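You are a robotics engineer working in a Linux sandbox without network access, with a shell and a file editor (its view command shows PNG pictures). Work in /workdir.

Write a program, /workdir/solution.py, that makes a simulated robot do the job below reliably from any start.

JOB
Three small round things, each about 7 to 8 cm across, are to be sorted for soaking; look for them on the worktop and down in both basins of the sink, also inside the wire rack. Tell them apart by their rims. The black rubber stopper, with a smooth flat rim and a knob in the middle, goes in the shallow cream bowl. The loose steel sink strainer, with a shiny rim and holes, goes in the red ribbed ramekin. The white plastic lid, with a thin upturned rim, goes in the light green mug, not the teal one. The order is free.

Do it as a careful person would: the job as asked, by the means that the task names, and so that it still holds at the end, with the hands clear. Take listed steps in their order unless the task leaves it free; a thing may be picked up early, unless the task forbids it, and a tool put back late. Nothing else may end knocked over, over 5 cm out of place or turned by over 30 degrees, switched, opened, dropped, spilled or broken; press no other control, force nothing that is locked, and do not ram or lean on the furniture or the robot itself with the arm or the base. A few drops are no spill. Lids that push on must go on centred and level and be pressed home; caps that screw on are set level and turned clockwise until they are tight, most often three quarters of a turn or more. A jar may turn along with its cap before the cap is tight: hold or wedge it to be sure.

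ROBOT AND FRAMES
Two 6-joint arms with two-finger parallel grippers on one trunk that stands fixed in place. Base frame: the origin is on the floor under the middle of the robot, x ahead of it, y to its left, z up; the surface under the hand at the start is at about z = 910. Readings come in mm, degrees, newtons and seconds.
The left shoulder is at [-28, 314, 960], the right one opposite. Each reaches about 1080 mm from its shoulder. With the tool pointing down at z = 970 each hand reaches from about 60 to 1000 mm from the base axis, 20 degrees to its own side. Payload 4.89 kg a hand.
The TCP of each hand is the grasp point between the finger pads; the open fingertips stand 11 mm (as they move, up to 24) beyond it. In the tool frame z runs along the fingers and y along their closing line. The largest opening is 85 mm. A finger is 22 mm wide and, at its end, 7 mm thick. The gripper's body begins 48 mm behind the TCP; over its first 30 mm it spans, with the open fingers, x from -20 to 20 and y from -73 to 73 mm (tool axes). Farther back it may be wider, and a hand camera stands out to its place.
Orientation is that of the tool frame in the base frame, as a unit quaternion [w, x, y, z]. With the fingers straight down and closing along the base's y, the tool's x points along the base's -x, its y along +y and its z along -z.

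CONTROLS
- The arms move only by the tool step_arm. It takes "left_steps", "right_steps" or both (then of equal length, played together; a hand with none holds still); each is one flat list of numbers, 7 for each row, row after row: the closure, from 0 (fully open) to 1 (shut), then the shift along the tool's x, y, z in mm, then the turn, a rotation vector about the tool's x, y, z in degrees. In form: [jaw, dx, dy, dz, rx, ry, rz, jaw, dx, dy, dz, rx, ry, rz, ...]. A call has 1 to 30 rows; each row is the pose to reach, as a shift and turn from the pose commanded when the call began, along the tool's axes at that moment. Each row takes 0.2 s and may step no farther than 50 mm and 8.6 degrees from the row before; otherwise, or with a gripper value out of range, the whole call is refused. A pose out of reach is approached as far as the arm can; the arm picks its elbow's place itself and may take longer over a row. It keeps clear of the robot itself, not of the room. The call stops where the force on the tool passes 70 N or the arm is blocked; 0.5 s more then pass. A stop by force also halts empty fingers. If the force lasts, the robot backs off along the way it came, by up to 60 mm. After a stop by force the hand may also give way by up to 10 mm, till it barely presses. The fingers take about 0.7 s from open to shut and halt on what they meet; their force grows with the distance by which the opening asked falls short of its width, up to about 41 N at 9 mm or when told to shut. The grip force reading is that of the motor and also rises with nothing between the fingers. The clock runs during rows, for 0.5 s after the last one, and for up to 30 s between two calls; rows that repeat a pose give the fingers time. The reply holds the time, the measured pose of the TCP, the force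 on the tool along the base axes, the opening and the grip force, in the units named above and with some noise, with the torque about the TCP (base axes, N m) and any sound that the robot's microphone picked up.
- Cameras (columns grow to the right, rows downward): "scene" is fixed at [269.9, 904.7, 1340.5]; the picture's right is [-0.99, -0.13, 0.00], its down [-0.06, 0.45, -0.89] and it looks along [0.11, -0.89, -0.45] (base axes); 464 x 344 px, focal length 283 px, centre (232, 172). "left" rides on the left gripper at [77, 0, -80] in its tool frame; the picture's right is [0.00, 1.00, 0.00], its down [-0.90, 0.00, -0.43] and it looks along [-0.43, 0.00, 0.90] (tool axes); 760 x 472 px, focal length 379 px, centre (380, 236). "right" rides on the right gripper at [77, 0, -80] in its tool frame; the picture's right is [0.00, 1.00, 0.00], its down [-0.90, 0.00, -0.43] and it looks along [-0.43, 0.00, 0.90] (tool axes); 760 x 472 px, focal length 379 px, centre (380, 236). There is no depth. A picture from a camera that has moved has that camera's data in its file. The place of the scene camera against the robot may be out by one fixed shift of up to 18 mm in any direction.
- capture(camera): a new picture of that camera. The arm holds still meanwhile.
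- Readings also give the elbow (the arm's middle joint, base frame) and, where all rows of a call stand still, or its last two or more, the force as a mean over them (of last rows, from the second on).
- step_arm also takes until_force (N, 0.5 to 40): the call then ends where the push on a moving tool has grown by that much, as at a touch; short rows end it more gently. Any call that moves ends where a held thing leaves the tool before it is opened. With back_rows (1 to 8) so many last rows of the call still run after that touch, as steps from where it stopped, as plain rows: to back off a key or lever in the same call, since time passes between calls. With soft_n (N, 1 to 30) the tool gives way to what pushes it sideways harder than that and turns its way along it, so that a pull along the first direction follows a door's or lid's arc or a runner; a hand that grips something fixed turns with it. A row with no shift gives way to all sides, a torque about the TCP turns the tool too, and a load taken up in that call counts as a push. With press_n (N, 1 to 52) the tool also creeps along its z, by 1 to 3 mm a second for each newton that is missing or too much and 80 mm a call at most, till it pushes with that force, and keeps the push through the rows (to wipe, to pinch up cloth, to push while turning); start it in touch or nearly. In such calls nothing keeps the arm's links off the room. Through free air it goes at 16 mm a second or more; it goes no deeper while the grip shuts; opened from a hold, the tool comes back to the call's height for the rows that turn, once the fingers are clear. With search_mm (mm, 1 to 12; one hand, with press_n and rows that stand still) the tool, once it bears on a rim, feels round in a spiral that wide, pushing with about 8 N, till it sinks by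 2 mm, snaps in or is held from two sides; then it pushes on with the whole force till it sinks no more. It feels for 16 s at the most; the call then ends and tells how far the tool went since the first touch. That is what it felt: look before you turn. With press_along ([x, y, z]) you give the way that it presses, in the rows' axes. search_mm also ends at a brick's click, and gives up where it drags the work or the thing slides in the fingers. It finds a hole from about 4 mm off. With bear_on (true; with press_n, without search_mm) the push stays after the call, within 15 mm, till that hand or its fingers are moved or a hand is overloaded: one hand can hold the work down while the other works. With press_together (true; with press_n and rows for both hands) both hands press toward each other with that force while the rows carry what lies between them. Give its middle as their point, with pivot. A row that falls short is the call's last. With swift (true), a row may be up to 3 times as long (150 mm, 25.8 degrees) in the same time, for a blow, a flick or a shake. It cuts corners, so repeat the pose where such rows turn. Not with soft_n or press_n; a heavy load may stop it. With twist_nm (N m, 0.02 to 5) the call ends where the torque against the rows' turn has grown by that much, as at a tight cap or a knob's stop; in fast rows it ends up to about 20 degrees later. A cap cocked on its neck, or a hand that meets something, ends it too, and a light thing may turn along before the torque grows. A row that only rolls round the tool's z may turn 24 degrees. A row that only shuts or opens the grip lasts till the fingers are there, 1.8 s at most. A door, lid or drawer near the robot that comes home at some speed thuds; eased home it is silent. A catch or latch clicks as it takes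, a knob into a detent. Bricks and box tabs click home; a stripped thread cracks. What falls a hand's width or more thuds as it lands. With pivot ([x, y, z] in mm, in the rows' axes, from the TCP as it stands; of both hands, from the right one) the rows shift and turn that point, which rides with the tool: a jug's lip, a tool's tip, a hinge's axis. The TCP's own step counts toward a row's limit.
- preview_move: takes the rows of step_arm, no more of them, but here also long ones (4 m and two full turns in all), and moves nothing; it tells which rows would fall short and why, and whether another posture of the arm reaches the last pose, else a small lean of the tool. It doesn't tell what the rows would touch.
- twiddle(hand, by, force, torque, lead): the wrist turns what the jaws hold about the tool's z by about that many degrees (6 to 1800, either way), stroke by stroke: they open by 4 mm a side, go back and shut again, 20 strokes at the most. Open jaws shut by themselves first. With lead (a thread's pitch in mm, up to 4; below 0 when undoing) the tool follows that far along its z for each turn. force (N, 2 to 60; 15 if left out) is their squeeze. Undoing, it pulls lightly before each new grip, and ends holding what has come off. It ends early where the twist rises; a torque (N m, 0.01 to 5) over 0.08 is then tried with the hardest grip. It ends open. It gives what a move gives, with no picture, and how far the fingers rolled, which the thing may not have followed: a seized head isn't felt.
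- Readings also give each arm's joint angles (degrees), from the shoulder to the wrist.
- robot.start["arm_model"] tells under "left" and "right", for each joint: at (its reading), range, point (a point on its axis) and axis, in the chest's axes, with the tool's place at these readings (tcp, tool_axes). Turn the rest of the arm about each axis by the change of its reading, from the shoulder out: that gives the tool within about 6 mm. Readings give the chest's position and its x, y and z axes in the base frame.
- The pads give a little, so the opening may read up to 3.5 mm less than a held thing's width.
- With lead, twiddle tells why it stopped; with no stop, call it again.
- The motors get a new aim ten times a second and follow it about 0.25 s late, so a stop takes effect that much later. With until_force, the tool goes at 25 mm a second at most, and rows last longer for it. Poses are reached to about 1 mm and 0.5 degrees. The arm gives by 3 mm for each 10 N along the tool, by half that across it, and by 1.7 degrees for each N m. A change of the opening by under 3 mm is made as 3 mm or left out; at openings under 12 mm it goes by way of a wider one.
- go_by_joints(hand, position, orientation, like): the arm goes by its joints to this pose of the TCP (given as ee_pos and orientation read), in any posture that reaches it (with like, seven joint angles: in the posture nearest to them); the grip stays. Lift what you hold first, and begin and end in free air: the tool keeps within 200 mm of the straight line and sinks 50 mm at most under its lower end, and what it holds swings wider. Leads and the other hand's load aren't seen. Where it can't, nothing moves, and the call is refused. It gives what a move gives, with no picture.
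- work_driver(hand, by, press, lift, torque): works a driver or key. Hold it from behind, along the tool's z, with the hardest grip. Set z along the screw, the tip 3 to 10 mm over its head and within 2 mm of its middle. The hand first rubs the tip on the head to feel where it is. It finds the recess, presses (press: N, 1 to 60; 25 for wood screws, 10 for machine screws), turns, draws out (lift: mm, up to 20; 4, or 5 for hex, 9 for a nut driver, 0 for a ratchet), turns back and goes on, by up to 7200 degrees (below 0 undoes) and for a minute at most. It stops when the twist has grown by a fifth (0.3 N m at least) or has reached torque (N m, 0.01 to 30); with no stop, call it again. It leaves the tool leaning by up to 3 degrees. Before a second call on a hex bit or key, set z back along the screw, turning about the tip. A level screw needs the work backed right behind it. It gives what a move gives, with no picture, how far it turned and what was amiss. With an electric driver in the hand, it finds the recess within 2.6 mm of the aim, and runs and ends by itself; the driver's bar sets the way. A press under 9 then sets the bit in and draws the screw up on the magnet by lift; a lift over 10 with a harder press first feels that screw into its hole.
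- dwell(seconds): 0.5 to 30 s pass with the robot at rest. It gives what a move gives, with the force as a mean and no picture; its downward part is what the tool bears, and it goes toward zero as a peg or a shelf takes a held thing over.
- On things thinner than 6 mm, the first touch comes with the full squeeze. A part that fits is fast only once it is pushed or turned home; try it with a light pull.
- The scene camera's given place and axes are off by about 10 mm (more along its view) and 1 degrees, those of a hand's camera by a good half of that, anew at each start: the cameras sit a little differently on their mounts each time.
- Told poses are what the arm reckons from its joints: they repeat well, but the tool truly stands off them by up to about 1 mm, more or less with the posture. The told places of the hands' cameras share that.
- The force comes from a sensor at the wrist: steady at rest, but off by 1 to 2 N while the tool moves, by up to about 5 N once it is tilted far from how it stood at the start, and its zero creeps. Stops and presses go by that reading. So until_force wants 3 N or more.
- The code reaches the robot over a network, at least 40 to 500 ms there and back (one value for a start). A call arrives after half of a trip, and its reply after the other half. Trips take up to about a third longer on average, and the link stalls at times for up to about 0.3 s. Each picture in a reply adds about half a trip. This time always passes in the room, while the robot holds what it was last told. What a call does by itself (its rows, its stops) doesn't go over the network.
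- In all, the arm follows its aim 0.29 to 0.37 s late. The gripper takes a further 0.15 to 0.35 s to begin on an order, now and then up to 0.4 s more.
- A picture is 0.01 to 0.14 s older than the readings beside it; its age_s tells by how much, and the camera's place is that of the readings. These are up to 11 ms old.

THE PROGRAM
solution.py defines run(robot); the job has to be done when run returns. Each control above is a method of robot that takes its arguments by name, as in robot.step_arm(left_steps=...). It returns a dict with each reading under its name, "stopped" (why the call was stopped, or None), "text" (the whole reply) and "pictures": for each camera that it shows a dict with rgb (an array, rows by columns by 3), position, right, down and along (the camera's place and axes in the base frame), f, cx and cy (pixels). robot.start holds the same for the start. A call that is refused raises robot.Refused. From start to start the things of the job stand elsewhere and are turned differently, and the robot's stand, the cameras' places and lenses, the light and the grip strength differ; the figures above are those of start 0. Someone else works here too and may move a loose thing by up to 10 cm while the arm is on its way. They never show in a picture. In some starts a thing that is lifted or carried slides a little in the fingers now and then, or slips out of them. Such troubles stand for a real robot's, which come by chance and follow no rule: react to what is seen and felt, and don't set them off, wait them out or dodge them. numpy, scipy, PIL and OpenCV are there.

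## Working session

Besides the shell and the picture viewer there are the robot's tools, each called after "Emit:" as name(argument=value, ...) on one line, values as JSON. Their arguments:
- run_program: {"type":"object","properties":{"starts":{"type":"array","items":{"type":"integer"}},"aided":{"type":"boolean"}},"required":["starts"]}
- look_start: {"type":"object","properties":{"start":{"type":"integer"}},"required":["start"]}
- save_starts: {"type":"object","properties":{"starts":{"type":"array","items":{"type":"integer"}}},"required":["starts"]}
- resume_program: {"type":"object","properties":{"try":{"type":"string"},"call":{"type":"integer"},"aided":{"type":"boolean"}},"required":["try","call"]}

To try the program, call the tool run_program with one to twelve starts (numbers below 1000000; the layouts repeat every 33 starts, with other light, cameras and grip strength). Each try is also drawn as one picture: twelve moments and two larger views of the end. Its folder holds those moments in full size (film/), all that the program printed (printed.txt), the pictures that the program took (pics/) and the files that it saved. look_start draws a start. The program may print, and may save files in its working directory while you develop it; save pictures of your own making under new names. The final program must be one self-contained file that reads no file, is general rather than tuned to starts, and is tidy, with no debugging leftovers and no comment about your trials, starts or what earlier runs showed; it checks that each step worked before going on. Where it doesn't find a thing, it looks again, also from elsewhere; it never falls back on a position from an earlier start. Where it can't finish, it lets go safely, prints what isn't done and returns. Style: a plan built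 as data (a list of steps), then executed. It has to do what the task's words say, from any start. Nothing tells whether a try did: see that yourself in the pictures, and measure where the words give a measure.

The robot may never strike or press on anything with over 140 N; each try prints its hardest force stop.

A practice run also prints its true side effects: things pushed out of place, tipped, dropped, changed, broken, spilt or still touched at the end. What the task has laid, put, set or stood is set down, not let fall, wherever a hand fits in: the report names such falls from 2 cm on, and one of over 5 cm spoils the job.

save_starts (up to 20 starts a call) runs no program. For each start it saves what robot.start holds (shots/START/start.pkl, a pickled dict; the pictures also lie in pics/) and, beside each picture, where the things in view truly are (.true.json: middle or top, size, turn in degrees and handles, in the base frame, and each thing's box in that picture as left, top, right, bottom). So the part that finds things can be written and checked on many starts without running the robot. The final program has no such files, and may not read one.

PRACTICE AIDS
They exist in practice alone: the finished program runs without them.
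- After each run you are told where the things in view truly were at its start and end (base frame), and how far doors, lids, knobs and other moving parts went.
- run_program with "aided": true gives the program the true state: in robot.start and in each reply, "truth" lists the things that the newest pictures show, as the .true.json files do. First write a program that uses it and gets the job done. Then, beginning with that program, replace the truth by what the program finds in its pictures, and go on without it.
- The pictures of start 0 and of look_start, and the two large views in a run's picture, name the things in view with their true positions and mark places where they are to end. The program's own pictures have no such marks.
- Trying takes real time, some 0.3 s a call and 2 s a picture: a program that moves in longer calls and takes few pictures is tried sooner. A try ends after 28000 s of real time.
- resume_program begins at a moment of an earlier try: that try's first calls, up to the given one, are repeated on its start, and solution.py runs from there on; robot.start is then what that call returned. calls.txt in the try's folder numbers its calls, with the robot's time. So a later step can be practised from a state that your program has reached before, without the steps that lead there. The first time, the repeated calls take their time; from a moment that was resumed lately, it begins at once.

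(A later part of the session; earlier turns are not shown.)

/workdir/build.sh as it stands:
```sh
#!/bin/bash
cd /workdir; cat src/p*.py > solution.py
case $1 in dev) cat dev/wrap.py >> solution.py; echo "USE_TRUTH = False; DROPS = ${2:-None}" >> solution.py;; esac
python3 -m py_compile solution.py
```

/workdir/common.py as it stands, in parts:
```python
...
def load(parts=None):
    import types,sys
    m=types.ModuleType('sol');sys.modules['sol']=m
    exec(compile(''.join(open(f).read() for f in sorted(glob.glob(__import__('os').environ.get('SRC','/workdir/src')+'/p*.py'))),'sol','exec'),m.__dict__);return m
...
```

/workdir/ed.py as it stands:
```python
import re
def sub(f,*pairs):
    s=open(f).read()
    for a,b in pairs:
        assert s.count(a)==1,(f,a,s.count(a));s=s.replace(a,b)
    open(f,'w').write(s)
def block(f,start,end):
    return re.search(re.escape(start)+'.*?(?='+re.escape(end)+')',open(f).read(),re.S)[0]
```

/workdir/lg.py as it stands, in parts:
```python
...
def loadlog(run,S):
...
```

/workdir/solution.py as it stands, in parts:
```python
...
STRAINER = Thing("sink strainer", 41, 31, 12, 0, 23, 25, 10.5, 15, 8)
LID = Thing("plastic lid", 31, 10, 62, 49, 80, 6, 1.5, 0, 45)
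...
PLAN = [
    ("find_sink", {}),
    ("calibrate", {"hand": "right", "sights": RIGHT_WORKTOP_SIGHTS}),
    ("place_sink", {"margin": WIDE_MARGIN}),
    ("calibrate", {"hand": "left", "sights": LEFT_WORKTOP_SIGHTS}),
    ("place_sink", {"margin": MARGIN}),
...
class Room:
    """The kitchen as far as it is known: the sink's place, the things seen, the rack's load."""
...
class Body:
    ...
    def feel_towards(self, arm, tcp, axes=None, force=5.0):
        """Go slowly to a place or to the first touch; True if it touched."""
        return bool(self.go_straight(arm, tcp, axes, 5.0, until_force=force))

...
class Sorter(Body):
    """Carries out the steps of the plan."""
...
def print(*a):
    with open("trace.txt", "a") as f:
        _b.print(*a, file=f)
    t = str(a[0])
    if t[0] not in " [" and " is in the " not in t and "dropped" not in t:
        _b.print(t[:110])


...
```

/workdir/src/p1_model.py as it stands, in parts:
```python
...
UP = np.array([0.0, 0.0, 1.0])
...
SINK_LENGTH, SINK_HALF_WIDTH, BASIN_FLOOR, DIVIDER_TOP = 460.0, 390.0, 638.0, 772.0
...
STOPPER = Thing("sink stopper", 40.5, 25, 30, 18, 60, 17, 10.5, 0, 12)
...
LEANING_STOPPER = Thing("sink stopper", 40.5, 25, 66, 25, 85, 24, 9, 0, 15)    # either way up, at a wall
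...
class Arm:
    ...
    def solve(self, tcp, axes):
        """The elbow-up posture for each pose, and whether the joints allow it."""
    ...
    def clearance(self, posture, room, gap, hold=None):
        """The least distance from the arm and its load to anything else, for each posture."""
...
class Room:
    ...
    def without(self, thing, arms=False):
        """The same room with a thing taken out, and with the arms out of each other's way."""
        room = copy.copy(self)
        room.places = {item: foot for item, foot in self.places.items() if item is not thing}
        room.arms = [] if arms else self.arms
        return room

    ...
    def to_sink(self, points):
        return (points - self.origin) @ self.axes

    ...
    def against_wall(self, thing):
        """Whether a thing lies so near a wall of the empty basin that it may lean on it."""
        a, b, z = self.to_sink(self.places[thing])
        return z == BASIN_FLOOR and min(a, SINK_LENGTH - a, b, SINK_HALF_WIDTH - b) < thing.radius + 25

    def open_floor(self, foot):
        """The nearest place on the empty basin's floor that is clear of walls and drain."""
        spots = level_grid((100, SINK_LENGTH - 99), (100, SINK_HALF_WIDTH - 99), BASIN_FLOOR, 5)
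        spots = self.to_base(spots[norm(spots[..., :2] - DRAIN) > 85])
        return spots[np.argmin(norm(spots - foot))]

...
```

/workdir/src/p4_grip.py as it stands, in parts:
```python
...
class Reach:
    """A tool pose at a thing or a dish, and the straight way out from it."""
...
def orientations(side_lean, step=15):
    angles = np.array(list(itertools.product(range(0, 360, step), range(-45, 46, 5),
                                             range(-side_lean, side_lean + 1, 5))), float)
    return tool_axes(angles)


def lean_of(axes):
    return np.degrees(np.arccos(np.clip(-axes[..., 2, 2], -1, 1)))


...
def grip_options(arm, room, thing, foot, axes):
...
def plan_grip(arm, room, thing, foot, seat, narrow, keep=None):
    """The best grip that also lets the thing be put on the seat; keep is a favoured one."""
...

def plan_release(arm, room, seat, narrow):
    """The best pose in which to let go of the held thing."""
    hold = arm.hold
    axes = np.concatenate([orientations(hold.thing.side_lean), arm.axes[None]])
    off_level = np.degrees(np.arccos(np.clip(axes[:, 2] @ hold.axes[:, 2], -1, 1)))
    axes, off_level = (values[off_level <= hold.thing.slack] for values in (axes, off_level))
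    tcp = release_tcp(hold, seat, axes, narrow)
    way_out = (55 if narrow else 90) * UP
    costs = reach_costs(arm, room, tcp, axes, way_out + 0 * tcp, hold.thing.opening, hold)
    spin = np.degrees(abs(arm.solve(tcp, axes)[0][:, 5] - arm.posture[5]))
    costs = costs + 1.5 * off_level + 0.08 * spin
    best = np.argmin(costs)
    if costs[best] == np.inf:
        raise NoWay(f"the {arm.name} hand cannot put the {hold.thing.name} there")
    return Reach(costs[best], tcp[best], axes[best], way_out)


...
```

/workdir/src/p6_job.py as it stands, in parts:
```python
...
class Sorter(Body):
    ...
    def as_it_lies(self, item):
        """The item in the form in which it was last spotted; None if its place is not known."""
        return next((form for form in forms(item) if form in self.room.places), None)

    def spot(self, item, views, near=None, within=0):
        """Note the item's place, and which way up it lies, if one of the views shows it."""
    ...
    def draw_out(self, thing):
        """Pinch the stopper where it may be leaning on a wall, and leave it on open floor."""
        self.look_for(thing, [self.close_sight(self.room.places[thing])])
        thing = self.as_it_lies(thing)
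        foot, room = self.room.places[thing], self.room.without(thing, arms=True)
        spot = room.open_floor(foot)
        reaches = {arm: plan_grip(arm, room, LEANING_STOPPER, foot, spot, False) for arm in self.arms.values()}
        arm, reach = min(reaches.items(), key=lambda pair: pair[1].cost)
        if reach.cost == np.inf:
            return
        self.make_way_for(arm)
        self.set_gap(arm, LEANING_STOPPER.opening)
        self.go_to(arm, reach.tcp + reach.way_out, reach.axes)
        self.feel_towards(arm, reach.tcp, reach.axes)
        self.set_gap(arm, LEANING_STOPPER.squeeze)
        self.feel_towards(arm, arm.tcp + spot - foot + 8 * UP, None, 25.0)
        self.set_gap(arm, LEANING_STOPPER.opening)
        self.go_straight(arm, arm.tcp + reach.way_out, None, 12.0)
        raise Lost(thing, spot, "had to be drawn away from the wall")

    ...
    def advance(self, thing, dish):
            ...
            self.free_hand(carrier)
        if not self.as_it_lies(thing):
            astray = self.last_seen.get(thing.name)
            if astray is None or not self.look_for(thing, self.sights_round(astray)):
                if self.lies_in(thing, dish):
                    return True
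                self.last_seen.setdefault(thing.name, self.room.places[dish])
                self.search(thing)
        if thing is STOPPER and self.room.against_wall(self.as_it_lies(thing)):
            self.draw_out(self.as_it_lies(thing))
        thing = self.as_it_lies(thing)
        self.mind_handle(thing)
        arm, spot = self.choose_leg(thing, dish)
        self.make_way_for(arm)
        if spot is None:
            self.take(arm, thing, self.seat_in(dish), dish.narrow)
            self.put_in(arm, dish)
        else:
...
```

```bash
cd /workdir && python3 - <<'EOF'
from ed import *
sub('src/p6_job.py',
('''        self.feel_towards(arm, arm.tcp + spot - foot + 8 * UP, None, 25.0)
''','''        with contextlib.suppress(Trouble):    # it may work loose on the way
            self.feel_towards(arm, arm.tcp + spot - foot + 8 * UP, None, 25.0)
'''),
('''        if thing is STOPPER and self.room.against_wall(self.as_it_lies(thing)):
''','''        if thing is STOPPER and thing.name in self.last_seen and self.room.against_wall(self.as_it_lies(thing)):
'''),
('"""Pinch the stopper where it may be leaning on a wall, and leave it on open floor."""','"""Pinch the stopper where a fall may have left it leaning on a wall, and pull it onto open floor."""'))
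sub('src/p1_model.py',
('''        a, b, z = self.to_sink(self.places[thing])
        return z == BASIN_FLOOR and min(a, SINK_LENGTH - a, b, SINK_HALF_WIDTH - b) < thing.radius + 25
''','''        a, b, _ = self.to_sink(self.places[thing])
        return 0 < min(a, SINK_LENGTH - a, b, SINK_HALF_WIDTH - b) < thing.radius + 25
'''))
EOF
./build.sh; awk 'length>112' solution.py; cat src/p3_detect.py | sed -n 1,330p
```

```text
# ---------------------------------------------------------------- finding round things

RED, YELLOW, GREEN = (1, -1.6, 0.6), (0, 1, -1), (-0.5, 1, -0.5)


def ramp(value, low, high):
    return np.clip((value - low) / (high - low), 0, 1)


def in_sight(room, view, local):
    """Which points, in the sink's frame, are near enough and not hidden by the worktop or a dish."""
    eye, top = room.to_sink(view.camera()[0]), local[..., 2].max()
    seen = norm(local - eye) < 750

    def crossing(z):
        return local + (z - local[..., 2:]) / (eye[2] - local[..., 2:]) * (eye - local)

    for z in (WORKTOP, WORKTOP_UNDERSIDE):
        if top < WORKTOP_UNDERSIDE and eye[2] > z:
            a, b, _ = np.moveaxis(crossing(z), -1, 0)
            seen &= (a > 0) & (a < SINK_LENGTH) & (abs(b) < SINK_HALF_WIDTH)
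    for dish, foot in room.places.items():
        mouth = room.to_sink(foot) + dish.height * UP
        if isinstance(dish, Dish) and WORKTOP <= top < mouth[2] - 8:
            seen &= norm(crossing(mouth[2]) - mouth) > dish.radius + 4
    return seen


def levels(view, room, local):
    """The log of the colours at a grid of points, with the worktop's as zero; and which are seen."""
    colour, seen = view.sample(room.to_base(local))
    return np.log((colour + 8) / (view.arm.white + 8)), seen & in_sight(room, view, local)


def edges(level):
    """The strength and twice the direction of the edge at each cell, as one complex number."""
    down, across = np.gradient(blur(level, 0.8), axis=(0, 1))
    return (dot(down, down) - dot(across, across) + 2j * dot(down, across)) / 3


class Place:
    """What a view shows in level rings round a place where a round thing may stand."""

    def __init__(self, view, room, foot):
        self.view, self.room, self.foot = view, room, foot

    def rings(self, inner, outer, z, count=96):
        radii = np.arange(inner, outer + 0.5)[:, None, None]
        return levels(self.view, self.room, self.room.to_sink(self.foot) + radii * circle(1, count) + z * UP)

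    def shades(self, inner, outer, z):
        level, seen = self.rings(inner, outer, z)
        return level[seen] if seen.any() else np.full((1, 3), np.nan)

    def grey(self, inner, outer, z, percent=50):
        return np.percentile(self.shades(inner, outer, z).mean(1), percent)

    def tint(self, weights, inner, outer, z, percent=50):
        return np.percentile(self.shades(inner, outer, z) @ weights, percent)

    def colourful(self, inner, outer, z):
        return np.ptp(np.median(self.shades(inner, outer, z), 0))

    def edge_band(self, inner, outer, z):
        level, seen = self.rings(inner - 2, outer + 2, z, int(np.pi * (inner + outer)))
        return edges(level)[2:-2][seen[2:-2]]

    def roundness(self, inner, outer, z, faint):
        """1 where edges in a band run round the place, -1 where they run out from it."""
        edge = self.edge_band(inner, outer, z)
        return np.sum(edge.real / (abs(edge) + faint ** 2)) / max(len(edge), 1)

    def roughness(self, inner, outer, z, percent):
        return np.percentile(np.sqrt(abs(np.append(self.edge_band(inner, outer, z), 0))), percent)

    def speckles(self, radius, z):
        """How strong the fine detail within a disc is."""
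        grid = level_grid((-radius - 7, radius + 8), (-radius - 7, radius + 8), z, 1)
        level, seen = levels(self.view, self.room, self.room.to_sink(self.foot) + grid)
        light, disc = np.exp(level.mean(-1)), seen & (norm(grid[..., :2]) <= radius)
        return np.median(abs(blur(light, 0.8) - blur(light, 2.5))[disc]) if disc.any() else np.nan

    def spokes(self, count, inner, outer, z):
        """How much of the shading round a band repeats so many times."""
        level, seen = self.rings(inner, outer, z, 8 * count)
        grey = level.mean(-1)
        detail = np.clip(grey - ndimage.uniform_filter1d(grey, 8, mode="wrap"), -0.2, 0.2) * seen
        waves = (detail * np.exp(0.25j * np.pi * np.arange(8 * count))).reshape(len(grey), 8, -1)
        return abs(waves.sum((0, 2))).sum() / (abs(detail).sum() + 0.01 * seen.size)


def is_lid(place):
    """A white disc without speckles; a shadow may cross it, dim it or tint it."""
    grey = place.grey(0, 24, 7)
    contrast = grey - place.grey(36, 46, 0)
    white = ramp(grey + contrast, -1.0, -0.6) * ramp(contrast, -0.07, 0)
    return white * ramp(place.speckles(21, 7), 0.01, 0.005) * ramp(place.colourful(0, 24, 7), 0.56, 0.4)


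def may_be_drain(place, within=16):
    """On the basin's floor, and either at the drain's place or within a bright ring."""
    a, b, z = place.room.to_sink(place.foot)
    ringed = place.grey(45, 53, 0) > place.grey(59, 67, 0) + 0.2
    return z < RACK_FLOOR - 1 and (ringed or np.hypot(a - DRAIN[0], b - DRAIN[1]) < within)


def is_stopper(place):
    """A black disc with a smooth rim and nothing shiny; only its knob tells it from the drain."""
    grey, round_about = place.grey(22, 38, 6), place.grey(45, 53, 0)
    black = ramp(grey, -1.0, -1.4) * ramp(grey - round_about, -0.1, -0.35)
    black *= ramp(place.tint(GREEN, 28, 38, 6), 0.32, 0.22) * ramp(place.colourful(0, 36, 6), 1.1, 0.8)
    matt = ramp(max(place.grey(24, 36, 6, 85), place.grey(0, 5, 26, 75)) - grey, 1.1, 0.75)
    knob = place.roundness(18, 20, 24, 0.02)
    return black * matt * (ramp(knob, 0.38, 0.5) if may_be_drain(place) else 0.6 + 0.4 * ramp(knob, 0.05, 0.3))


def is_upturned_stopper(place):
    """A plain dark disc. It counts for less, since the upper side may look plain too."""
    grey = place.grey(10, 37, 24)
    dark = ramp(grey, -0.7, -1.1) * ramp(grey - place.grey(45, 53, 24), -0.1, -0.35)
    plain = ramp(place.roughness(6, 35, 24, 95) * np.exp(grey), 0.025, 0.014)
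    return 0.7 * dark * plain * ramp(place.colourful(0, 36, 24), 0.85, 0.6) * (not may_be_drain(place, 35))


def is_strainer(place):
    """A ring of slots round a dark floor with a shiny pin."""
    slots = ramp(max(place.spokes(16, 26, 31, 9), place.spokes(16, 29, 34, 13)), 0.24, 0.4)
    pin = ramp(place.grey(0, 5, 28, 75) - place.grey(9, 17, 8, 70), 0.3, 0.8)
    return slots * pin * ramp(place.tint(RED, 20, 38, 15, 75), 0.6, 0.3)


def is_bowl(place):
    """Cream right up to its rim."""
    cream = ramp(place.tint(YELLOW, 55, 82, 42) - place.tint(YELLOW, 94, 104, 42, 30), 0.03, 0.08)
    return cream * ramp(place.grey(55, 82, 42, 25), -1.2, -0.8)


def is_ramekin(place):
    """Red at its rim and not within."""
    rim, within = place.tint(RED, 42, 47, 45, 92), place.tint(RED, 30, 38, 45, 90)
    return ramp(rim, 0.15, 0.35) * ramp(within, 0.65, 0.4)


def is_mug(place):
    """Green inside; in teal, blue is as strong as green."""
    green = min(place.tint((-1, 1, 0), 32, 40, 89, 25), 2 * place.tint(YELLOW, 32, 40, 89, 25))
    return ramp(green, 0.05, 0.25)


@dataclass(frozen=True)
class Sign:
    """How an item is known: by a round rim, and by a test of what lies within it."""
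    radius: float
    rise: float
    faint: float       # edges weaker than this hardly count
    test: object
    least: float       # the score that it takes to be sure


SIGNS = {LID: Sign(31, 7, 0.008, is_lid, 0.45), STOPPER: Sign(41, 6, 0.02, is_stopper, 0.42),
         STRAINER: Sign(40, 23, 0.03, is_strainer, 0.33), BOWL: Sign(88, 42, 0.008, is_bowl, 0.35),
         RAMEKIN: Sign(44, 45, 0.02, is_ramekin, 0.3), MUG: Sign(41.5, 89, 0.015, is_mug, 0.36),
         UPTURNED_STOPPER: Sign(40.5, 23, 0.02, is_upturned_stopper, 0.3)}
ZONES = {WORKTOP: ((WORKTOP_FRONT, 600), (-1250, 700)),
         BASIN_FLOOR: ((40, SINK_LENGTH - 40), (40, SINK_HALF_WIDTH - 40)),
         RACK_FLOOR: ((40, SINK_LENGTH - 40), (40 - SINK_HALF_WIDTH, -40))}
# The dishes out of which the fingers can take a thing.
OPEN_DISHES = {LID: [BOWL], STOPPER: [BOWL], STRAINER: [BOWL, RAMEKIN]}


def forms(item):
    """The ways in which an item may lie."""
    return [form for form in SIGNS if form.name == item.name]


def visible_part(view, room, floor, a_range, b_range):
    """The ranges cut down to what the view shows of a floor; None if it shows none of it."""
    local = level_grid(a_range, b_range, floor + 20, 10)
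    if not local.size:
        return None
    seen = view.sample(room.to_base(local))[1] & in_sight(room, view, local)
    places = local[seen & ((worktop_inset(local) > 0) == (floor >= WORKTOP))]
    return [(column.min() - 10, column.max() + 10) for column in places.T[:2]] if len(places) else None


def rims(sign, view, room, floor, a_range, b_range, count=12):
    """The places on a floor that best show a rim of the sign's size, each with its score."""
    pad = int(sign.radius) + 3
    local = level_grid(*np.add([a_range, b_range], [-pad, pad]), floor + sign.rise, 1)
    level, seen = levels(view, room, local)
    edge = edges(level)
    edge *= seen / (abs(edge) / 2 + blur(abs(edge), 3) + sign.faint ** 2)
    offset = np.add.outer(np.arange(-pad, pad + 1), 1j * np.arange(-pad, pad + 1))
    ring = ramp(abs(abs(offset) - sign.radius), 2, 1)
    ring = ring / ring.sum() * np.exp(2j * np.angle(offset))
    fit = slide(edge.real, ring.real) + slide(edge.imag, ring.imag)
    fit = (fit / np.sqrt(np.maximum(slide(seen, abs(ring)), 0.4)))[pad:-pad, pad:-pad]
    for _ in range(count):
        score, cell = fit.max(), peak(fit)
        if score < 0.15:
            return
        foot = np.array([a_range[0] + cell[0], b_range[0] + cell[1], floor])
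        cv2.circle(fit, (round(cell[1]), round(cell[0])), 12, 0, -1)
        if (worktop_inset(foot) > 0) == (floor >= WORKTOP):
            yield score, room.to_base(foot)


def zones(item, room):
    """Where an item may stand: floors with their ranges, and the room that may hide it there."""
    for floor, ranges in ZONES.items():
        if isinstance(item, Thing) or floor == WORKTOP:
            yield floor, ranges, room.without(item)
    for dish in OPEN_DISHES.get(item, []):
        if dish in room.places:
            play = dish.radius - item.radius + 5
            ranges = [(middle - play, middle + play) for middle in room.to_sink(room.places[dish])[:2]]
            yield WORKTOP + dish.seat_z, ranges, room.without(dish)


def detect(item, view, whole_room, near=None, within=0):
    """The best score for the item in a view, and its foot.

    With near, only places round it count, and that place itself is believed more readily.
    """
    best = 0.0, None
    for floor, ranges, room in zones(item, whole_room):
        if near is not None:
            ranges = [(max(low, middle - within), min(high, middle + within))
                      for (low, high), middle in zip(ranges, room.to_sink(near))]
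        ranges = visible_part(view, room, floor, *ranges)
        for score, foot in rims(SIGNS[item], view, room, floor, *ranges) if ranges else []:
            if near is not None and norm(foot - near) < 22:
                score *= 1.7
            if score > best[0] and not room.kept_out(foot + 10 * UP):
                score *= np.nan_to_num(SIGNS[item].test(Place(view, room, foot)))
                best = max(best, (score, foot), key=lambda found: found[0])
    return best


def spot_handle(view, room):
    """The direction of the mug's green handle in a view from above; None unless it is clear."""
    foot, ways = room.places[MUG], circle(1, 120)
    loop = circle(22, 16)[[-2, -1, 0, 1, 2, 3], None] + [55, 50, 0]    # outward and upward
    offsets = loop[..., :1] * ways + loop[..., 1:2] * UP
    level, seen = levels(view, room.without(MUG), room.to_sink(foot + offsets))
    rays = view.camera()[0] - foot - offsets
    low, high = (offsets + rays * (z - offsets[..., 2:]) / rays[..., 2:] - z * UP for z in (0, MUG.height))
    seen &= capsule_distance(np.zeros(3), low, high, MUG.radius + 3) > 0    # not in line with the mug itself
    green = ramp(np.median(seen * (level @ GREEN), 0), 0.2, 0.3)
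    way = green @ ways
    return way / norm(way) if norm(way) > max(0.9 * green.sum(), 0.5) else None


def worktop_colour(views, room):
    local = level_grid((WORKTOP_FRONT + 15, 400), (-1000, -400), WORKTOP, 5)
    samples = [view.sample(room.to_base(local)) for view in views]
    return np.median(np.vstack([colour[seen] for colour, seen in samples]), 0)


def is_bare(spot, views):
    """Whether the views that show a spot on the worktop show nothing but worktop round it."""
    grid = level_grid((-60, 61), (-60, 61), 0, 2)
    disc, plain = norm(grid) < 52, []
    for view in views:
        colour, seen = view.sample(spot + grid)
        if seen[disc].all():
            plain.append(np.ptp(np.log(blur(colour, 3)[disc] + 8), axis=0).max() < 0.22)
    return bool(plain) and np.mean(plain) > 0.5


# The least contrast of a thing in its dish, over the middle of the floor or along one streak
# (as when it stands on edge). The lid is pale on a dark floor, the others are dark.
CONTRASTS = {LID: (0.62, 1.45), STOPPER: (-1.5, -1.5), STRAINER: (-1.1, -1.1)}


def inside_contrast(thing, dish, view, room):
    """How clearly a dish's floor shows the thing's shade; 1 or more is a yes."""
    middle, reach = room.to_sink(room.places[dish]), dish.radius - 6
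    grid = level_grid((-reach, reach), (-reach, reach), 15, 1)
    level, seen = levels(view, room.without(dish), middle + grid)
    eye, out = room.to_sink(view.camera()[0]) - middle, norm(grid[..., :2])
    mouth = grid + (eye - grid) * (dish.height - 15) / (eye[2] - 15)
    seen &= (norm(mouth[..., :2]) < reach) & (out < reach)
    if not seen[out < 24].any():
        return 0.0
    for_patch, for_streak = np.abs(CONTRASTS[thing])
    shade = blur(level.mean(-1), 1.5) * np.sign(CONTRASTS[thing][0])
    shade -= np.percentile(shade[seen], 4)
    floor = np.where(seen & (out < reach - 6), shade, 0).astype(np.float32)
    ends = np.rint(20 + circle(19, 24)[:, :2]).astype(int).tolist()
    lines = [cv2.line(np.zeros((41, 41), np.uint8), ends[i], ends[i + 12], 1) for i in range(12)]
    streak = max(cv2.erode(floor, line, borderValue=0).max() for line in lines)
    return max(np.percentile(shade[seen & (out < 24)], 30) / for_patch, streak / for_streak)


def carve_rack(views, room, skip):
    """A distance grid of the rack's load: cells that look coloured or bright from all sides."""
    local = Room.GRID_CORNER + Room.CELL * np.moveaxis(np.indices(Room.GRID_SHAPE), 0, -1)
    local = local.reshape(Room.GRID_SHAPE[0], -1, 3)
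    tallest = RACK_TOP + np.clip(80 + 0.75 * outside_rack(local), 5, 80)    # tall things lean on the rim
    solid = (local[..., 2] < tallest) & (room.furniture_distance(room.to_base(local)) > 8)
    for foot in skip:
        solid &= norm(local[..., :2] - room.to_sink(foot)[:2]) > 46
    floor = level_grid((60, 400), (-330, -50), RACK_FLOOR, 4)
    for view in views:
        colour, seen = view.sample(room.to_base(floor))
        if np.mean(seen & in_sight(room, view, floor)) < 0.6:
            continue
        grey = colour[seen & (colour.max(-1) < np.percentile(colour[seen].max(-1), 60))].mean(0)
        level = np.log((blur(view.rgb.astype(np.float32), 1) + 12) / (grey + 12))
        full = (np.ptp(level, axis=-1) > 0.5) | (level.min(-1) > 1.0)
        full = ndimage.binary_opening(ndimage.binary_closing(full), iterations=2)
        empty = (~full & (view.unhidden() > 0)).astype(np.uint8)
        empty[:4] = empty[-4:] = empty[:, :4] = empty[:, -4:] = 0
        pixels = view.project(room.to_base(local)).astype(np.float32)
        looked_through = cv2.remap(empty, pixels, None, cv2.INTER_NEAREST) > 0
        solid &= ~(looked_through & in_sight(room, view, local))
    solid = ndimage.binary_opening(solid.reshape(Room.GRID_SHAPE))
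    outside, inside = ndimage.distance_transform_edt(~solid), ndimage.distance_transform_edt(solid)
    return Room.CELL * np.where(solid, 0.5 - inside, outside - 0.5)
```

```bash
cd /workdir && ./build.sh dev && cat >> solution.py <<'EOF'

PLAN[:] = [s for s in PLAN if s[0] != "review" and s[1].get("thing") not in (LID, STRAINER)]
def _force(self):
    self.last_seen[STOPPER.name] = self.room.places[STOPPER]
Sorter.force = _force
PLAN.insert(8, ("force", {}))
def _aw(self, thing):
    a, b, _ = self.to_sink(self.places[thing])
    return 0 < min(a, SINK_LENGTH - a, b, SINK_HALF_WIDTH - b) < thing.radius + 38
Room.against_wall = _aw
EOF
python3 -m py_compile solution.py; python3 -c "print([s%33 for s in (4979,4976,4952,4967)])"
```

```text
[29, 26, 2, 17]
```

Emit:
run_program(starts=[4979,4976,4952,4967], aided=true)

```text
start 4979: the program ran to its end; ended at 178 s after 46 calls; force stops 0; side effects: pressed on worktop with the arm or base; picture: runs/053_start4979/film.png
truly, at the start (base frame, mm): sink stopper middle [663.0, 477.0, 650.0], turned 92.0 degrees; cream bowl middle [663.0, -213.0, 932.0], turned -177.0 degrees; sink strainer middle [587.0, 123.0, 671.0], turned -90.0 degrees; ramekin middle [260.0, -432.0, 933.0], turned 112.0 degrees; plastic lid middle [257.0, -132.0, 915.0], turned 87.0 degrees; green mug middle [466.0, -488.0, 955.0], turned -158.0 degrees; tap spout middle [730.0, 438.0, 1233.0], turned to 0.0 degrees (shut 0.0, open 60.0); juice glass middle [750.0, -360.0, 956.0], turned -90.0 degrees; tap lever middle [828.0, 319.0, 1109.0], turned to -0.0 degrees (shut 0.0, open 30.0); chrysanthemum bouquet middle [910.0, 72.0, 1149.0], turned -90.0 degrees
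truly, at the end (base frame, mm): sink stopper middle [569.0, 514.0, 650.0], turned 90.0 degrees; cream bowl middle [663.0, -213.0, 932.0], turned -177.0 degrees; sink strainer middle [587.0, 123.0, 671.0], turned -90.0 degrees; ramekin middle [260.0, -432.0, 933.0], turned 112.0 degrees; plastic lid middle [257.0, -132.0, 915.0], turned 87.0 degrees; green mug middle [466.0, -488.0, 955.0], turned -158.0 degrees; tap spout middle [730.0, 438.0, 1233.0], turned to 0.0 degrees (shut 0.0, open 60.0)
truly, parts that move: tap spout turns from 0 (shut) to 60 (open) degrees: 0 at the start, 0 to 0 on the way, 0 at the end; tap lever turns from 0 (shut) to 30 (open) degrees: -0 at the start, -0 to -0 on the way, -0 at the end; temperature collar turns from 0 (shut) to 90 (open) degrees: -0 at the start, -0 to -0 on the way, -0 at the end; grinding plate turns from 0 (shut) to 360 (open) degrees: 0 at the start, 0 to 0 on the way, 0 at the end
the sink stopper had to be drawn away from the wall
sort: the left arm met something: stopped in row 2 (left hand): the arm was blocked (upper arm on something ou
the sink stopper is NOT in the cream bowl
[]

start 4976: the program ran to its end; ended at 228 s after 64 calls; force stops 0; side effects: none; picture: runs/053_start4976/film.png
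truly, at the start (base frame, mm): sink stopper middle [640.0, 380.0, 650.0], turned 53.0 degrees; cream bowl middle [676.0, -235.0, 932.0], turned -27.0 degrees; sink strainer middle [687.0, 23.0, 671.0], turned -90.0 degrees; ramekin middle [337.0, -511.0, 933.0], turned 103.0 degrees; plastic lid middle [504.0, -447.0, 915.0], turned -134.0 degrees; green mug middle [666.0, -519.0, 955.0], turned -91.0 degrees
truly, at the end (base frame, mm): sink stopper middle [677.0, -234.0, 929.0], turned -3.0 degrees; cream bowl middle [676.0, -235.0, 932.0], turned -27.0 degrees; sink strainer middle [687.0, 23.0, 671.0], turned -90.0 degrees; ramekin middle [337.0, -511.0, 933.0], turned 103.0 degrees; plastic lid middle [504.0, -447.0, 915.0], turned -134.0 degrees; green mug middle [666.0, -519.0, 955.0], turned -91.0 degrees
truly, parts that move: tap lever turns from 0 (shut) to 30 (open) degrees: -0 at the start, -0 to -0 on the way, -0 at the end; temperature collar turns from 0 (shut) to 90 (open) degrees: -0 at the start, -0 to -0 on the way, -0 at the end; tap spout turns from 0 (shut) to 60 (open) degrees: 0 at the start, 0 to 0 on the way, 0 at the end; soap pump slides from 0 (shut) to 13 (open) mm: -0 at the start, -0 to -0 on the way, -0 at the end; grinding plate turns from 0 (shut) to 360 (open) degrees: 0 at the start, 0 to 0 on the way, 0 at the end; disposer button slides from 0 (shut) to 5 (open) mm: -0 at the start, -0 to -0 on the way, -0 at the end
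the sink stopper had to be drawn away from the wall
[(True, 1.8, 0)]

start 4952: the program ran to its end; ended at 226 s after 61 calls; force stops 0; side effects: none; picture: runs/053_start4952/film.png
truly, at the start (base frame, mm): sink stopper middle [547.0, 312.0, 650.0], turned 121.0 degrees; cream bowl middle [676.0, -415.0, 932.0], turned 75.0 degrees; sink strainer middle [737.0, -127.0, 671.0], turned -90.0 degrees; ramekin middle [477.0, -546.0, 933.0], turned -108.0 degrees; plastic lid middle [393.0, -171.0, 915.0], turned -151.0 degrees; green mug middle [654.0, -634.0, 955.0], turned 160.0 degrees
truly, at the end (base frame, mm): sink stopper middle [677.0, -415.0, 929.0], turned 75.0 degrees; cream bowl middle [676.0, -415.0, 932.0], turned 75.0 degrees; sink strainer middle [737.0, -127.0, 671.0], turned -90.0 degrees; ramekin middle [477.0, -546.0, 933.0], turned -108.0 degrees; plastic lid middle [393.0, -171.0, 915.0], turned -151.0 degrees; green mug middle [654.0, -634.0, 955.0], turned 160.0 degrees
truly, parts that move: disposer button slides from 0 (shut) to 5 (open) mm: -0 at the start, -0 to -0 on the way, -0 at the end; tap lever turns from 0 (shut) to 30 (open) degrees: -0 at the start, -0 to -0 on the way, -0 at the end; tap spout turns from 0 (shut) to 60 (open) degrees: 0 at the start, 0 to 0 on the way, 0 at the end; soap pump slides from 0 (shut) to 13 (open) mm: -0 at the start, -0 to -0 on the way, -0 at the end; grinding plate turns from 0 (shut) to 360 (open) degrees: 0 at the start, 0 to 0 on the way, 0 at the end
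the sink stopper had to be drawn away from the wall
[(True, 1.9, 0)]

start 4967: the program ran to its end; ended at 214 s after 62 calls; force stops 0; side effects: none; picture: runs/053_start4967/film.png
truly, at the start (base frame, mm): sink stopper middle [828.0, 832.0, 650.0], turned 75.0 degrees; cream bowl middle [700.0, 28.0, 932.0], turned -90.0 degrees; sink strainer middle [788.0, 223.0, 671.0], turned -90.0 degrees; ramekin middle [559.0, -181.0, 933.0], turned -75.0 degrees; plastic lid middle [481.0, 251.0, 915.0], turned -14.0 degrees; green mug middle [923.0, -149.0, 955.0], turned 11.0 degrees
truly, at the end (base frame, mm): sink stopper middle [701.0, 27.0, 929.0], turned 15.0 degrees; cream bowl middle [700.0, 28.0, 932.0], turned -90.0 degrees; sink strainer middle [788.0, 223.0, 671.0], turned -90.0 degrees; ramekin middle [559.0, -181.0, 933.0], turned -75.0 degrees; plastic lid middle [481.0, 251.0, 915.0], turned -14.0 degrees; green mug middle [923.0, -149.0, 955.0], turned 11.0 degrees
truly, parts that move: disposer button slides from 0 (shut) to 5 (open) mm: -0 at the start, -0 to -0 on the way, -0 at the end; tap lever turns from 0 (shut) to 30 (open) degrees: -0 at the start, -0 to -0 on the way, -0 at the end; temperature collar turns from 0 (shut) to 90 (open) degrees: -0 at the start, -0 to -0 on the way, -0 at the end; tap spout turns from 0 (shut) to 60 (open) degrees: 0 at the start, 0 to 0 on the way, 0 at the end; soap pump slides from 0 (shut) to 13 (open) mm: -0 at the start, -0 to -0 on the way, -0 at the end; grinding plate turns from 0 (shut) to 360 (open) degrees: 0 at the start, 0 to 0 on the way, 0 at the end
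the sink stopper had to be drawn away from the wall
[(True, 1.7, 0)]
```

```bash
cd /workdir && cut -c1-260 runs/053_start4979/trace.txt | tail -22; tail -12 runs/053_start4979/calls.txt; ls runs/053_start4979/film
```

```text
      pic 8 sink strainer 0.57 [588.7 120.6 655. ] err [ 1.7 -2.4 -0. ] at [ 266. -292.  655.] tilt 0
      pic 9 sink strainer 0.57 [587.5 120.1 655. ] err [ 0.5 -2.9 -0. ] at [ 266. -292.  655.] tilt 0
      pic 10 sink strainer 0.53 [590.5 120.9 655. ] err [ 3.5 -2.1 -0. ] at [ 266. -292.  655.] tilt 0
      pic 11 sink strainer 0.54 [589.9 121.  655. ] err [ 2.9 -2.  -0. ] at [ 266. -292.  655.] tilt 0
      pic 12 sink strainer 0.54 [588.9 120.3 655. ] err [ 1.9 -2.7 -0. ] at [ 266. -292.  655.] tilt 0
[31 t94 cpu61] map_room []  
      pic 14 sink stopper 0.81 [664.2 475.4 638. ] err [ 1.2 -1.6 -0. ] at [343.  62. 638.] tilt 0
      pic 14 upturned sink stopper 0.42 [665.5 470.3 638. ] err [ 2.5 -6.7 -0. ] at [343.  62. 638.] tilt 0
[34 t134 cpu1] look_for ['sink stopper']  -> True
[35 t136 cpu0] set_gap [] left tcp [653.9 512.9 756. ] lean 8 gap 85.3 F [-0.5, -0.7, -0.3] 
[39 t153 cpu0] feel_towards [] left tcp [663.4 477.1 667.2] lean 20 gap 85.3 F [-0.8, -0.2, -0.9] aim [663.7 477.2 667.3] -> False
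[40 t156 cpu0] set_gap [] left tcp [666.1 478.3 672. ] lean 20 gap 30.4 F [4.3, 0.8, 8.0] 
[41 t162 cpu0] feel_towards [] left tcp [575.  516.6 675.5] lean 20 gap 28.8 F [-0.6, -0.6, -1.5] aim [577.2 518.  680. ] -> False
[42 t164 cpu0] set_gap [] left tcp [575.  516.6 675.4] lean 20 gap 85.3 F [-0.8, -0.6, -1.2] 
   call 43 STOPPED stopped in row 5 (left hand): the arm was blocked (upper arm on something outside); the commanded pose is now the measured one 85.3 85.3
[43 t168 cpu1] draw_out ['sink stopper']  -> raised
the sink stopper had to be drawn away from the wall
   call 44 STOPPED stopped in row 2 (left hand): the arm was blocked (upper arm on something outside); the commanded pose is now the measured one 85.3 85.3
[45 t171 cpu0] look_for ['sink stopper']  -> raised
sort: the left arm met something: stopped in row 2 (left hand): the arm was blocked (upper arm on something outside); the commanded pose is now the measured one
[46 t178 cpu0] clear_hands []  
the sink stopper is NOT in the cream bowl
35 135.8 s step_arm
36 142.6 s step_arm
37 145.0 s step_arm
38 151.8 s step_arm
39 153.2 s step_arm
40 155.9 s step_arm
41 161.8 s step_arm
42 164.0 s step_arm
43 168.2 s step_arm
44 169.2 s step_arm
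45 170.6 s step_arm
46 177.5 s step_arm
00_0s.png
01_13s.png
02_24s.png
03_42s.png
04_53s.png
05_70s.png
06_79s.png
07_94s.png
08_131s.png
09_152s.png
10_162s.png
11_178s.png
```

View /workdir/runs/053_start4979/film.png

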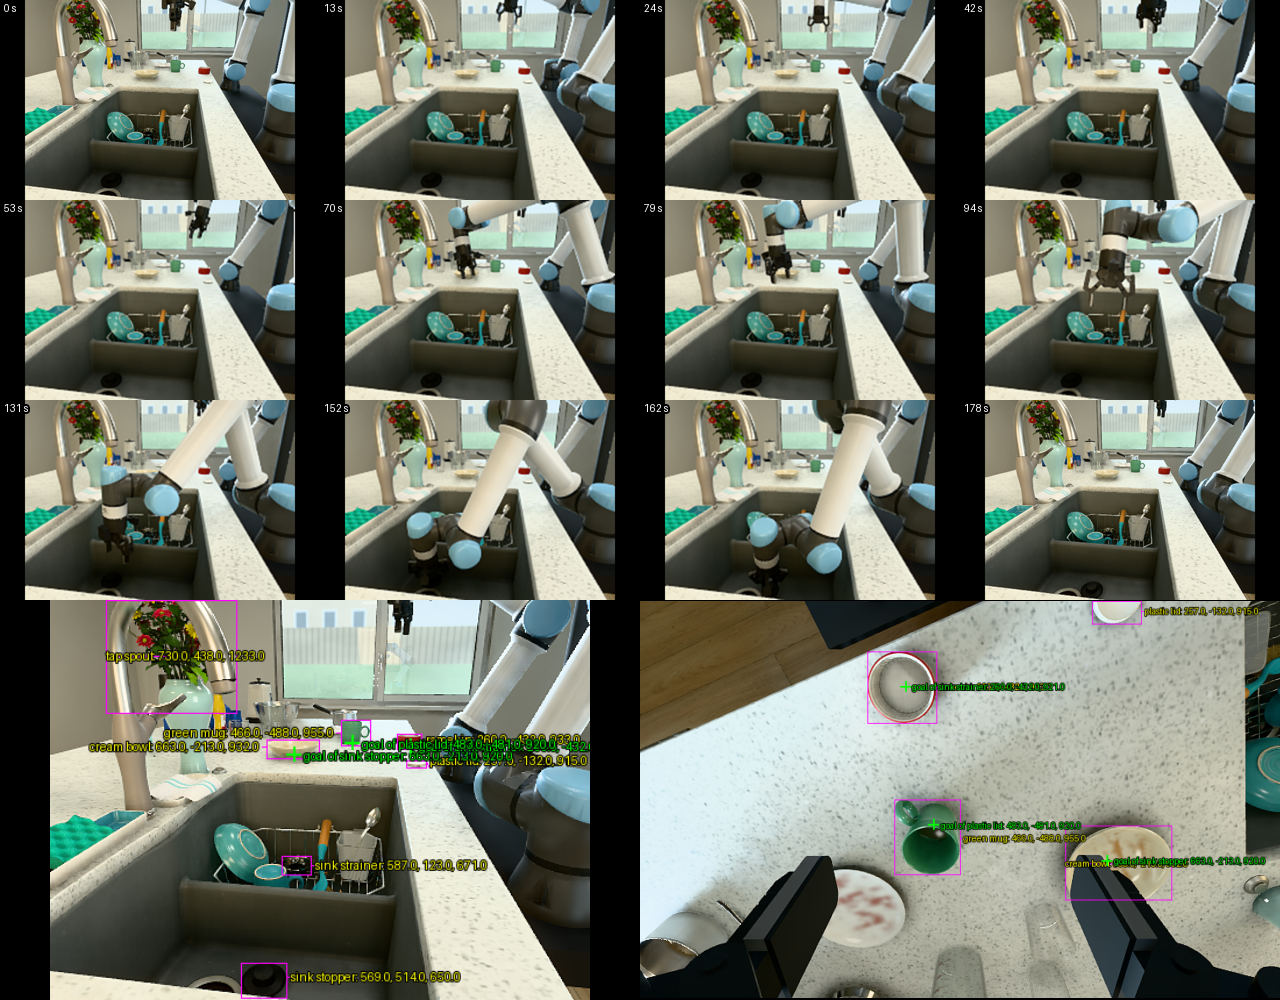

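```bash
cd /workdir && python3 - <<'EOF'
from ed import *
sub('src/p4_grip.py',
('''def plan_release(arm, room, seat, narrow):
''','''def plan_pull(arm, room, thing, foot, spot):
    """The best grip that has room, with its way out, both at the thing and at the spot."""
    axes = orientations(thing.side_lean)
    costs, tcp, way_out = grip_options(arm, room, thing, foot, axes)
    costs = costs + grip_options(arm, room, thing, spot, axes)[0]
    best = np.argmin(costs)
    return Reach(costs[best], tcp[best], axes[best], way_out[best])


def plan_release(arm, room, seat, narrow):
'''))
sub('src/p6_job.py',
('plan_grip(arm, room, LEANING_STOPPER, foot, spot, False)','plan_pull(arm, room, LEANING_STOPPER, foot, spot)'))
EOF
cat > lean2.py <<'EOF'
from lg import *
S=load()
V,room,A,D=loadlog('053_start4979',S)
for a in A.values(): a.hold=None
room=room.without(S.STOPPER,arms=True);room.places={}
foot=np.array([664.2,475.4,638]);spot=room.open_floor(foot);arm=A['left'];print(room.sink,room.to_sink(spot))
for f in (lambda:S.plan_grip(arm,room,S.LEANING_STOPPER,foot,spot,False),lambda:S.plan_pull(arm,room,S.LEANING_STOPPER,foot,spot)):
    r=f();print(r.cost,r.tcp,S.lean_of(r.axes),r.way_out)
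    way=np.vstack([np.linspace(r.tcp,r.tcp+spot-foot,5),np.linspace(r.tcp+spot-foot,r.tcp+spot-foot+r.way_out,8)])
    P=arm.solve(way,np.array([r.axes]*len(way)))[0]
    print(arm.clearance(P,room,85).round(0))
EOF
python3 lean2.py
```

```text
[3.20518209e+02 4.14311297e+02 2.87844774e-03] [255. 100. 638.]
46.552653339519324 [663.70373025 477.25210391 667.26812054] 19.999999999999993 [-12.39298577  46.25125254 131.55696691]
[ 11.  21.  28.  17.   2.   2.  -3.  -7. -11. -15. -18. -21. -25.]
95.92421837205839 [664.84491355 476.51702303 666.81370024] 15.00000000000007 [ 18.11733316  31.38014153 135.22961568]
[ 3. 13. 23. 28. 28. 28. 38. 36. 34. 32. 30. 28. 27.]
```

```bash
cd /workdir && cat > dev/force.py <<'EOF'

PLAN[:] = [s for s in PLAN if s[0] != "review" and s[1].get("thing") not in (LID, STRAINER)]
def _force(self):
    self.last_seen[STOPPER.name] = self.room.places[STOPPER]
Sorter.force = _force
PLAN.insert(8, ("force", {}))
def _aw(self, thing):
    a, b, _ = self.to_sink(self.places[thing])
    return 0 < min(a, SINK_LENGTH - a, b, SINK_HALF_WIDTH - b) < thing.radius + 45
Room.against_wall = _aw
EOF
./build.sh dev && cat dev/force.py >> solution.py; python3 -m py_compile solution.py; python3 -c "print([s%33 for s in (4979,4962,4956,4975)])"
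```

```text
[29, 12, 6, 25]
```

Emit:
run_program(starts=[4979,4962,4956,4975], aided=true)

```text
start 4979: the program ran to its end; ended at 245 s after 66 calls; force stops 0; side effects: none; picture: runs/054_start4979/film.png
truly, at the start (base frame, mm): sink stopper middle [663.0, 477.0, 650.0], turned 92.0 degrees; cream bowl middle [663.0, -213.0, 932.0], turned -177.0 degrees; sink strainer middle [587.0, 123.0, 671.0], turned -90.0 degrees; ramekin middle [260.0, -432.0, 933.0], turned 112.0 degrees; plastic lid middle [257.0, -132.0, 915.0], turned 87.0 degrees; green mug middle [466.0, -488.0, 955.0], turned -158.0 degrees; tap spout middle [730.0, 438.0, 1233.0], turned to 0.0 degrees (shut 0.0, open 60.0); juice glass middle [750.0, -360.0, 956.0], turned -90.0 degrees; tap lever middle [828.0, 319.0, 1109.0], turned to -0.0 degrees (shut 0.0, open 30.0); chrysanthemum bouquet middle [910.0, 72.0, 1149.0], turned -90.0 degrees
truly, at the end (base frame, mm): sink stopper middle [664.0, -214.0, 929.0], turned 40.0 degrees; cream bowl middle [663.0, -213.0, 932.0], turned -176.0 degrees; sink strainer middle [587.0, 123.0, 671.0], turned -90.0 degrees; ramekin middle [260.0, -432.0, 933.0], turned 112.0 degrees; plastic lid middle [257.0, -132.0, 915.0], turned 87.0 degrees; green mug middle [466.0, -488.0, 955.0], turned -158.0 degrees; tap spout middle [730.0, 438.0, 1233.0], turned to 0.0 degrees (shut 0.0, open 60.0)
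truly, parts that move: tap spout turns from 0 (shut) to 60 (open) degrees: 0 at the start, 0 to 0 on the way, 0 at the end; tap lever turns from 0 (shut) to 30 (open) degrees: -0 at the start, -0 to -0 on the way, -0 at the end; temperature collar turns from 0 (shut) to 90 (open) degrees: -0 at the start, -0 to -0 on the way, -0 at the end; grinding plate turns from 0 (shut) to 360 (open) degrees: 0 at the start, 0 to 0 on the way, 0 at the end; disposer button slides from 0 (shut) to 5 (open) mm: -0 at the start, -0 to -0 on the way, -0 at the end
the sink stopper had to be drawn away from the wall
[(True, 1.5, 0)]

start 4962: the program ran to its end; ended at 226 s after 63 calls; force stops 0; side effects: none; picture: runs/054_start4962/film.png
truly, at the start (base frame, mm): sink stopper middle [578.0, 435.0, 650.0], turned 67.0 degrees; cream bowl middle [486.0, -170.0, 932.0], turned -90.0 degrees; sink strainer middle [638.0, 73.0, 671.0], turned -90.0 degrees; ramekin middle [331.0, -394.0, 933.0], turned 28.0 degrees; plastic lid middle [307.0, -171.0, 915.0], turned 44.0 degrees; green mug middle [606.0, -396.0, 955.0], turned -146.0 degrees
truly, at the end (base frame, mm): sink stopper middle [486.0, -171.0, 929.0], turned 5.0 degrees; cream bowl middle [486.0, -170.0, 932.0], turned -90.0 degrees; sink strainer middle [638.0, 73.0, 671.0], turned -90.0 degrees; ramekin middle [331.0, -394.0, 933.0], turned 28.0 degrees; plastic lid middle [307.0, -171.0, 915.0], turned 44.0 degrees; green mug middle [606.0, -396.0, 955.0], turned -146.0 degrees
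truly, parts that move: tap lever turns from 0 (shut) to 30 (open) degrees: -0 at the start, -0 to -0 on the way, -0 at the end; temperature collar turns from 0 (shut) to 90 (open) degrees: -0 at the start, -0 to -0 on the way, -0 at the end; tap spout turns from 0 (shut) to 60 (open) degrees: 0 at the start, 0 to 0 on the way, 0 at the end; grinding plate turns from 0 (shut) to 360 (open) degrees: 0 at the start, 0 to 0 on the way, 0 at the end; left sink cupboard door turns from 0 (shut) to 108 (open) degrees: 0 at the start, 0 to 0 on the way, 0 at the end
the sink stopper had to be drawn away from the wall
[(True, 1.7, 0)]

start 4956: the program ran to its end; ended at 264 s after 71 calls; force stops 0; side effects: none; picture: runs/054_start4956/film.png
truly, at the start (base frame, mm): sink stopper middle [958.0, 345.0, 650.0], turned 155.0 degrees; cream bowl middle [795.0, -487.0, 932.0], turned -10.0 degrees; sink strainer middle [837.0, -27.0, 671.0], turned -90.0 degrees; ramekin middle [568.0, -461.0, 933.0], turned -22.0 degrees; plastic lid middle [718.0, -174.0, 915.0], turned -170.0 degrees; green mug middle [880.0, -651.0, 955.0], turned -4.0 degrees
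truly, at the end (base frame, mm): sink stopper middle [796.0, -485.0, 929.0], turned 76.0 degrees; cream bowl middle [795.0, -487.0, 932.0], turned -10.0 degrees; sink strainer middle [837.0, -27.0, 671.0], turned -90.0 degrees; ramekin middle [568.0, -461.0, 933.0], turned -22.0 degrees; plastic lid middle [718.0, -174.0, 915.0], turned -170.0 degrees; green mug middle [880.0, -651.0, 955.0], turned -4.0 degrees
truly, parts that move: dishwasher program dial turns from 0 (shut) to 240 (open) degrees: 0 at the start, 0 to 0 on the way, 0 at the end; tap lever turns from 0 (shut) to 30 (open) degrees: -0 at the start, -0 to -0 on the way, -0 at the end; tap spout turns from 0 (shut) to 60 (open) degrees: 0 at the start, 0 to 0 on the way, 0 at the end; soap pump slides from 0 (shut) to 13 (open) mm: -0 at the start, -0 to -0 on the way, -0 at the end; grinding plate turns from 0 (shut) to 360 (open) degrees: 0 at the start, 0 to 0 on the way, 0 at the end
the sink stopper had to be drawn away from the wall
[(True, 1.8, 0)]

start 4975: the program ran to its end; ended at 213 s after 62 calls; force stops 0; side effects: none; picture: runs/054_start4975/film.png
truly, at the start (base frame, mm): sink stopper middle [503.0, 345.0, 650.0], turned -146.0 degrees; cream bowl middle [618.0, -318.0, 932.0], turned 42.0 degrees; sink strainer middle [637.0, -27.0, 671.0], turned -90.0 degrees; ramekin middle [324.0, -524.0, 933.0], turned -93.0 degrees; plastic lid middle [334.0, -137.0, 915.0], turned 86.0 degrees; green mug middle [613.0, -536.0, 955.0], turned -80.0 degrees; serving spoon middle [461.0, -55.0, 742.0], turned -128.0 degrees
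truly, at the end (base frame, mm): sink stopper middle [619.0, -319.0, 929.0], turned 166.0 degrees; cream bowl middle [618.0, -318.0, 932.0], turned 41.0 degrees; sink strainer middle [637.0, -27.0, 671.0], turned -90.0 degrees; ramekin middle [324.0, -524.0, 933.0], turned -93.0 degrees; plastic lid middle [334.0, -137.0, 915.0], turned 86.0 degrees; green mug middle [613.0, -536.0, 955.0], turned -80.0 degrees
truly, parts that move: tap lever turns from 0 (shut) to 30 (open) degrees: -0 at the start, -0 to -0 on the way, -0 at the end; temperature collar turns from 0 (shut) to 90 (open) degrees: -0 at the start, -0 to -0 on the way, -0 at the end; tap spout turns from 0 (shut) to 60 (open) degrees: 0 at the start, 0 to 0 on the way, 0 at the end; grinding plate turns from 0 (shut) to 360 (open) degrees: 0 at the start, 0 to 0 on the way, 0 at the end; left sink cupboard door turns from 0 (shut) to 108 (open) degrees: 0 at the start, 0 to 0 on the way, 0 at the end; right sink cupboard door turns from 0 (shut) to 108 (open) degrees: 0 at the start, 0 to 0 on the way, 0 at the end
the sink stopper had to be drawn away from the wall
[(True, 1.9, 0)]
```

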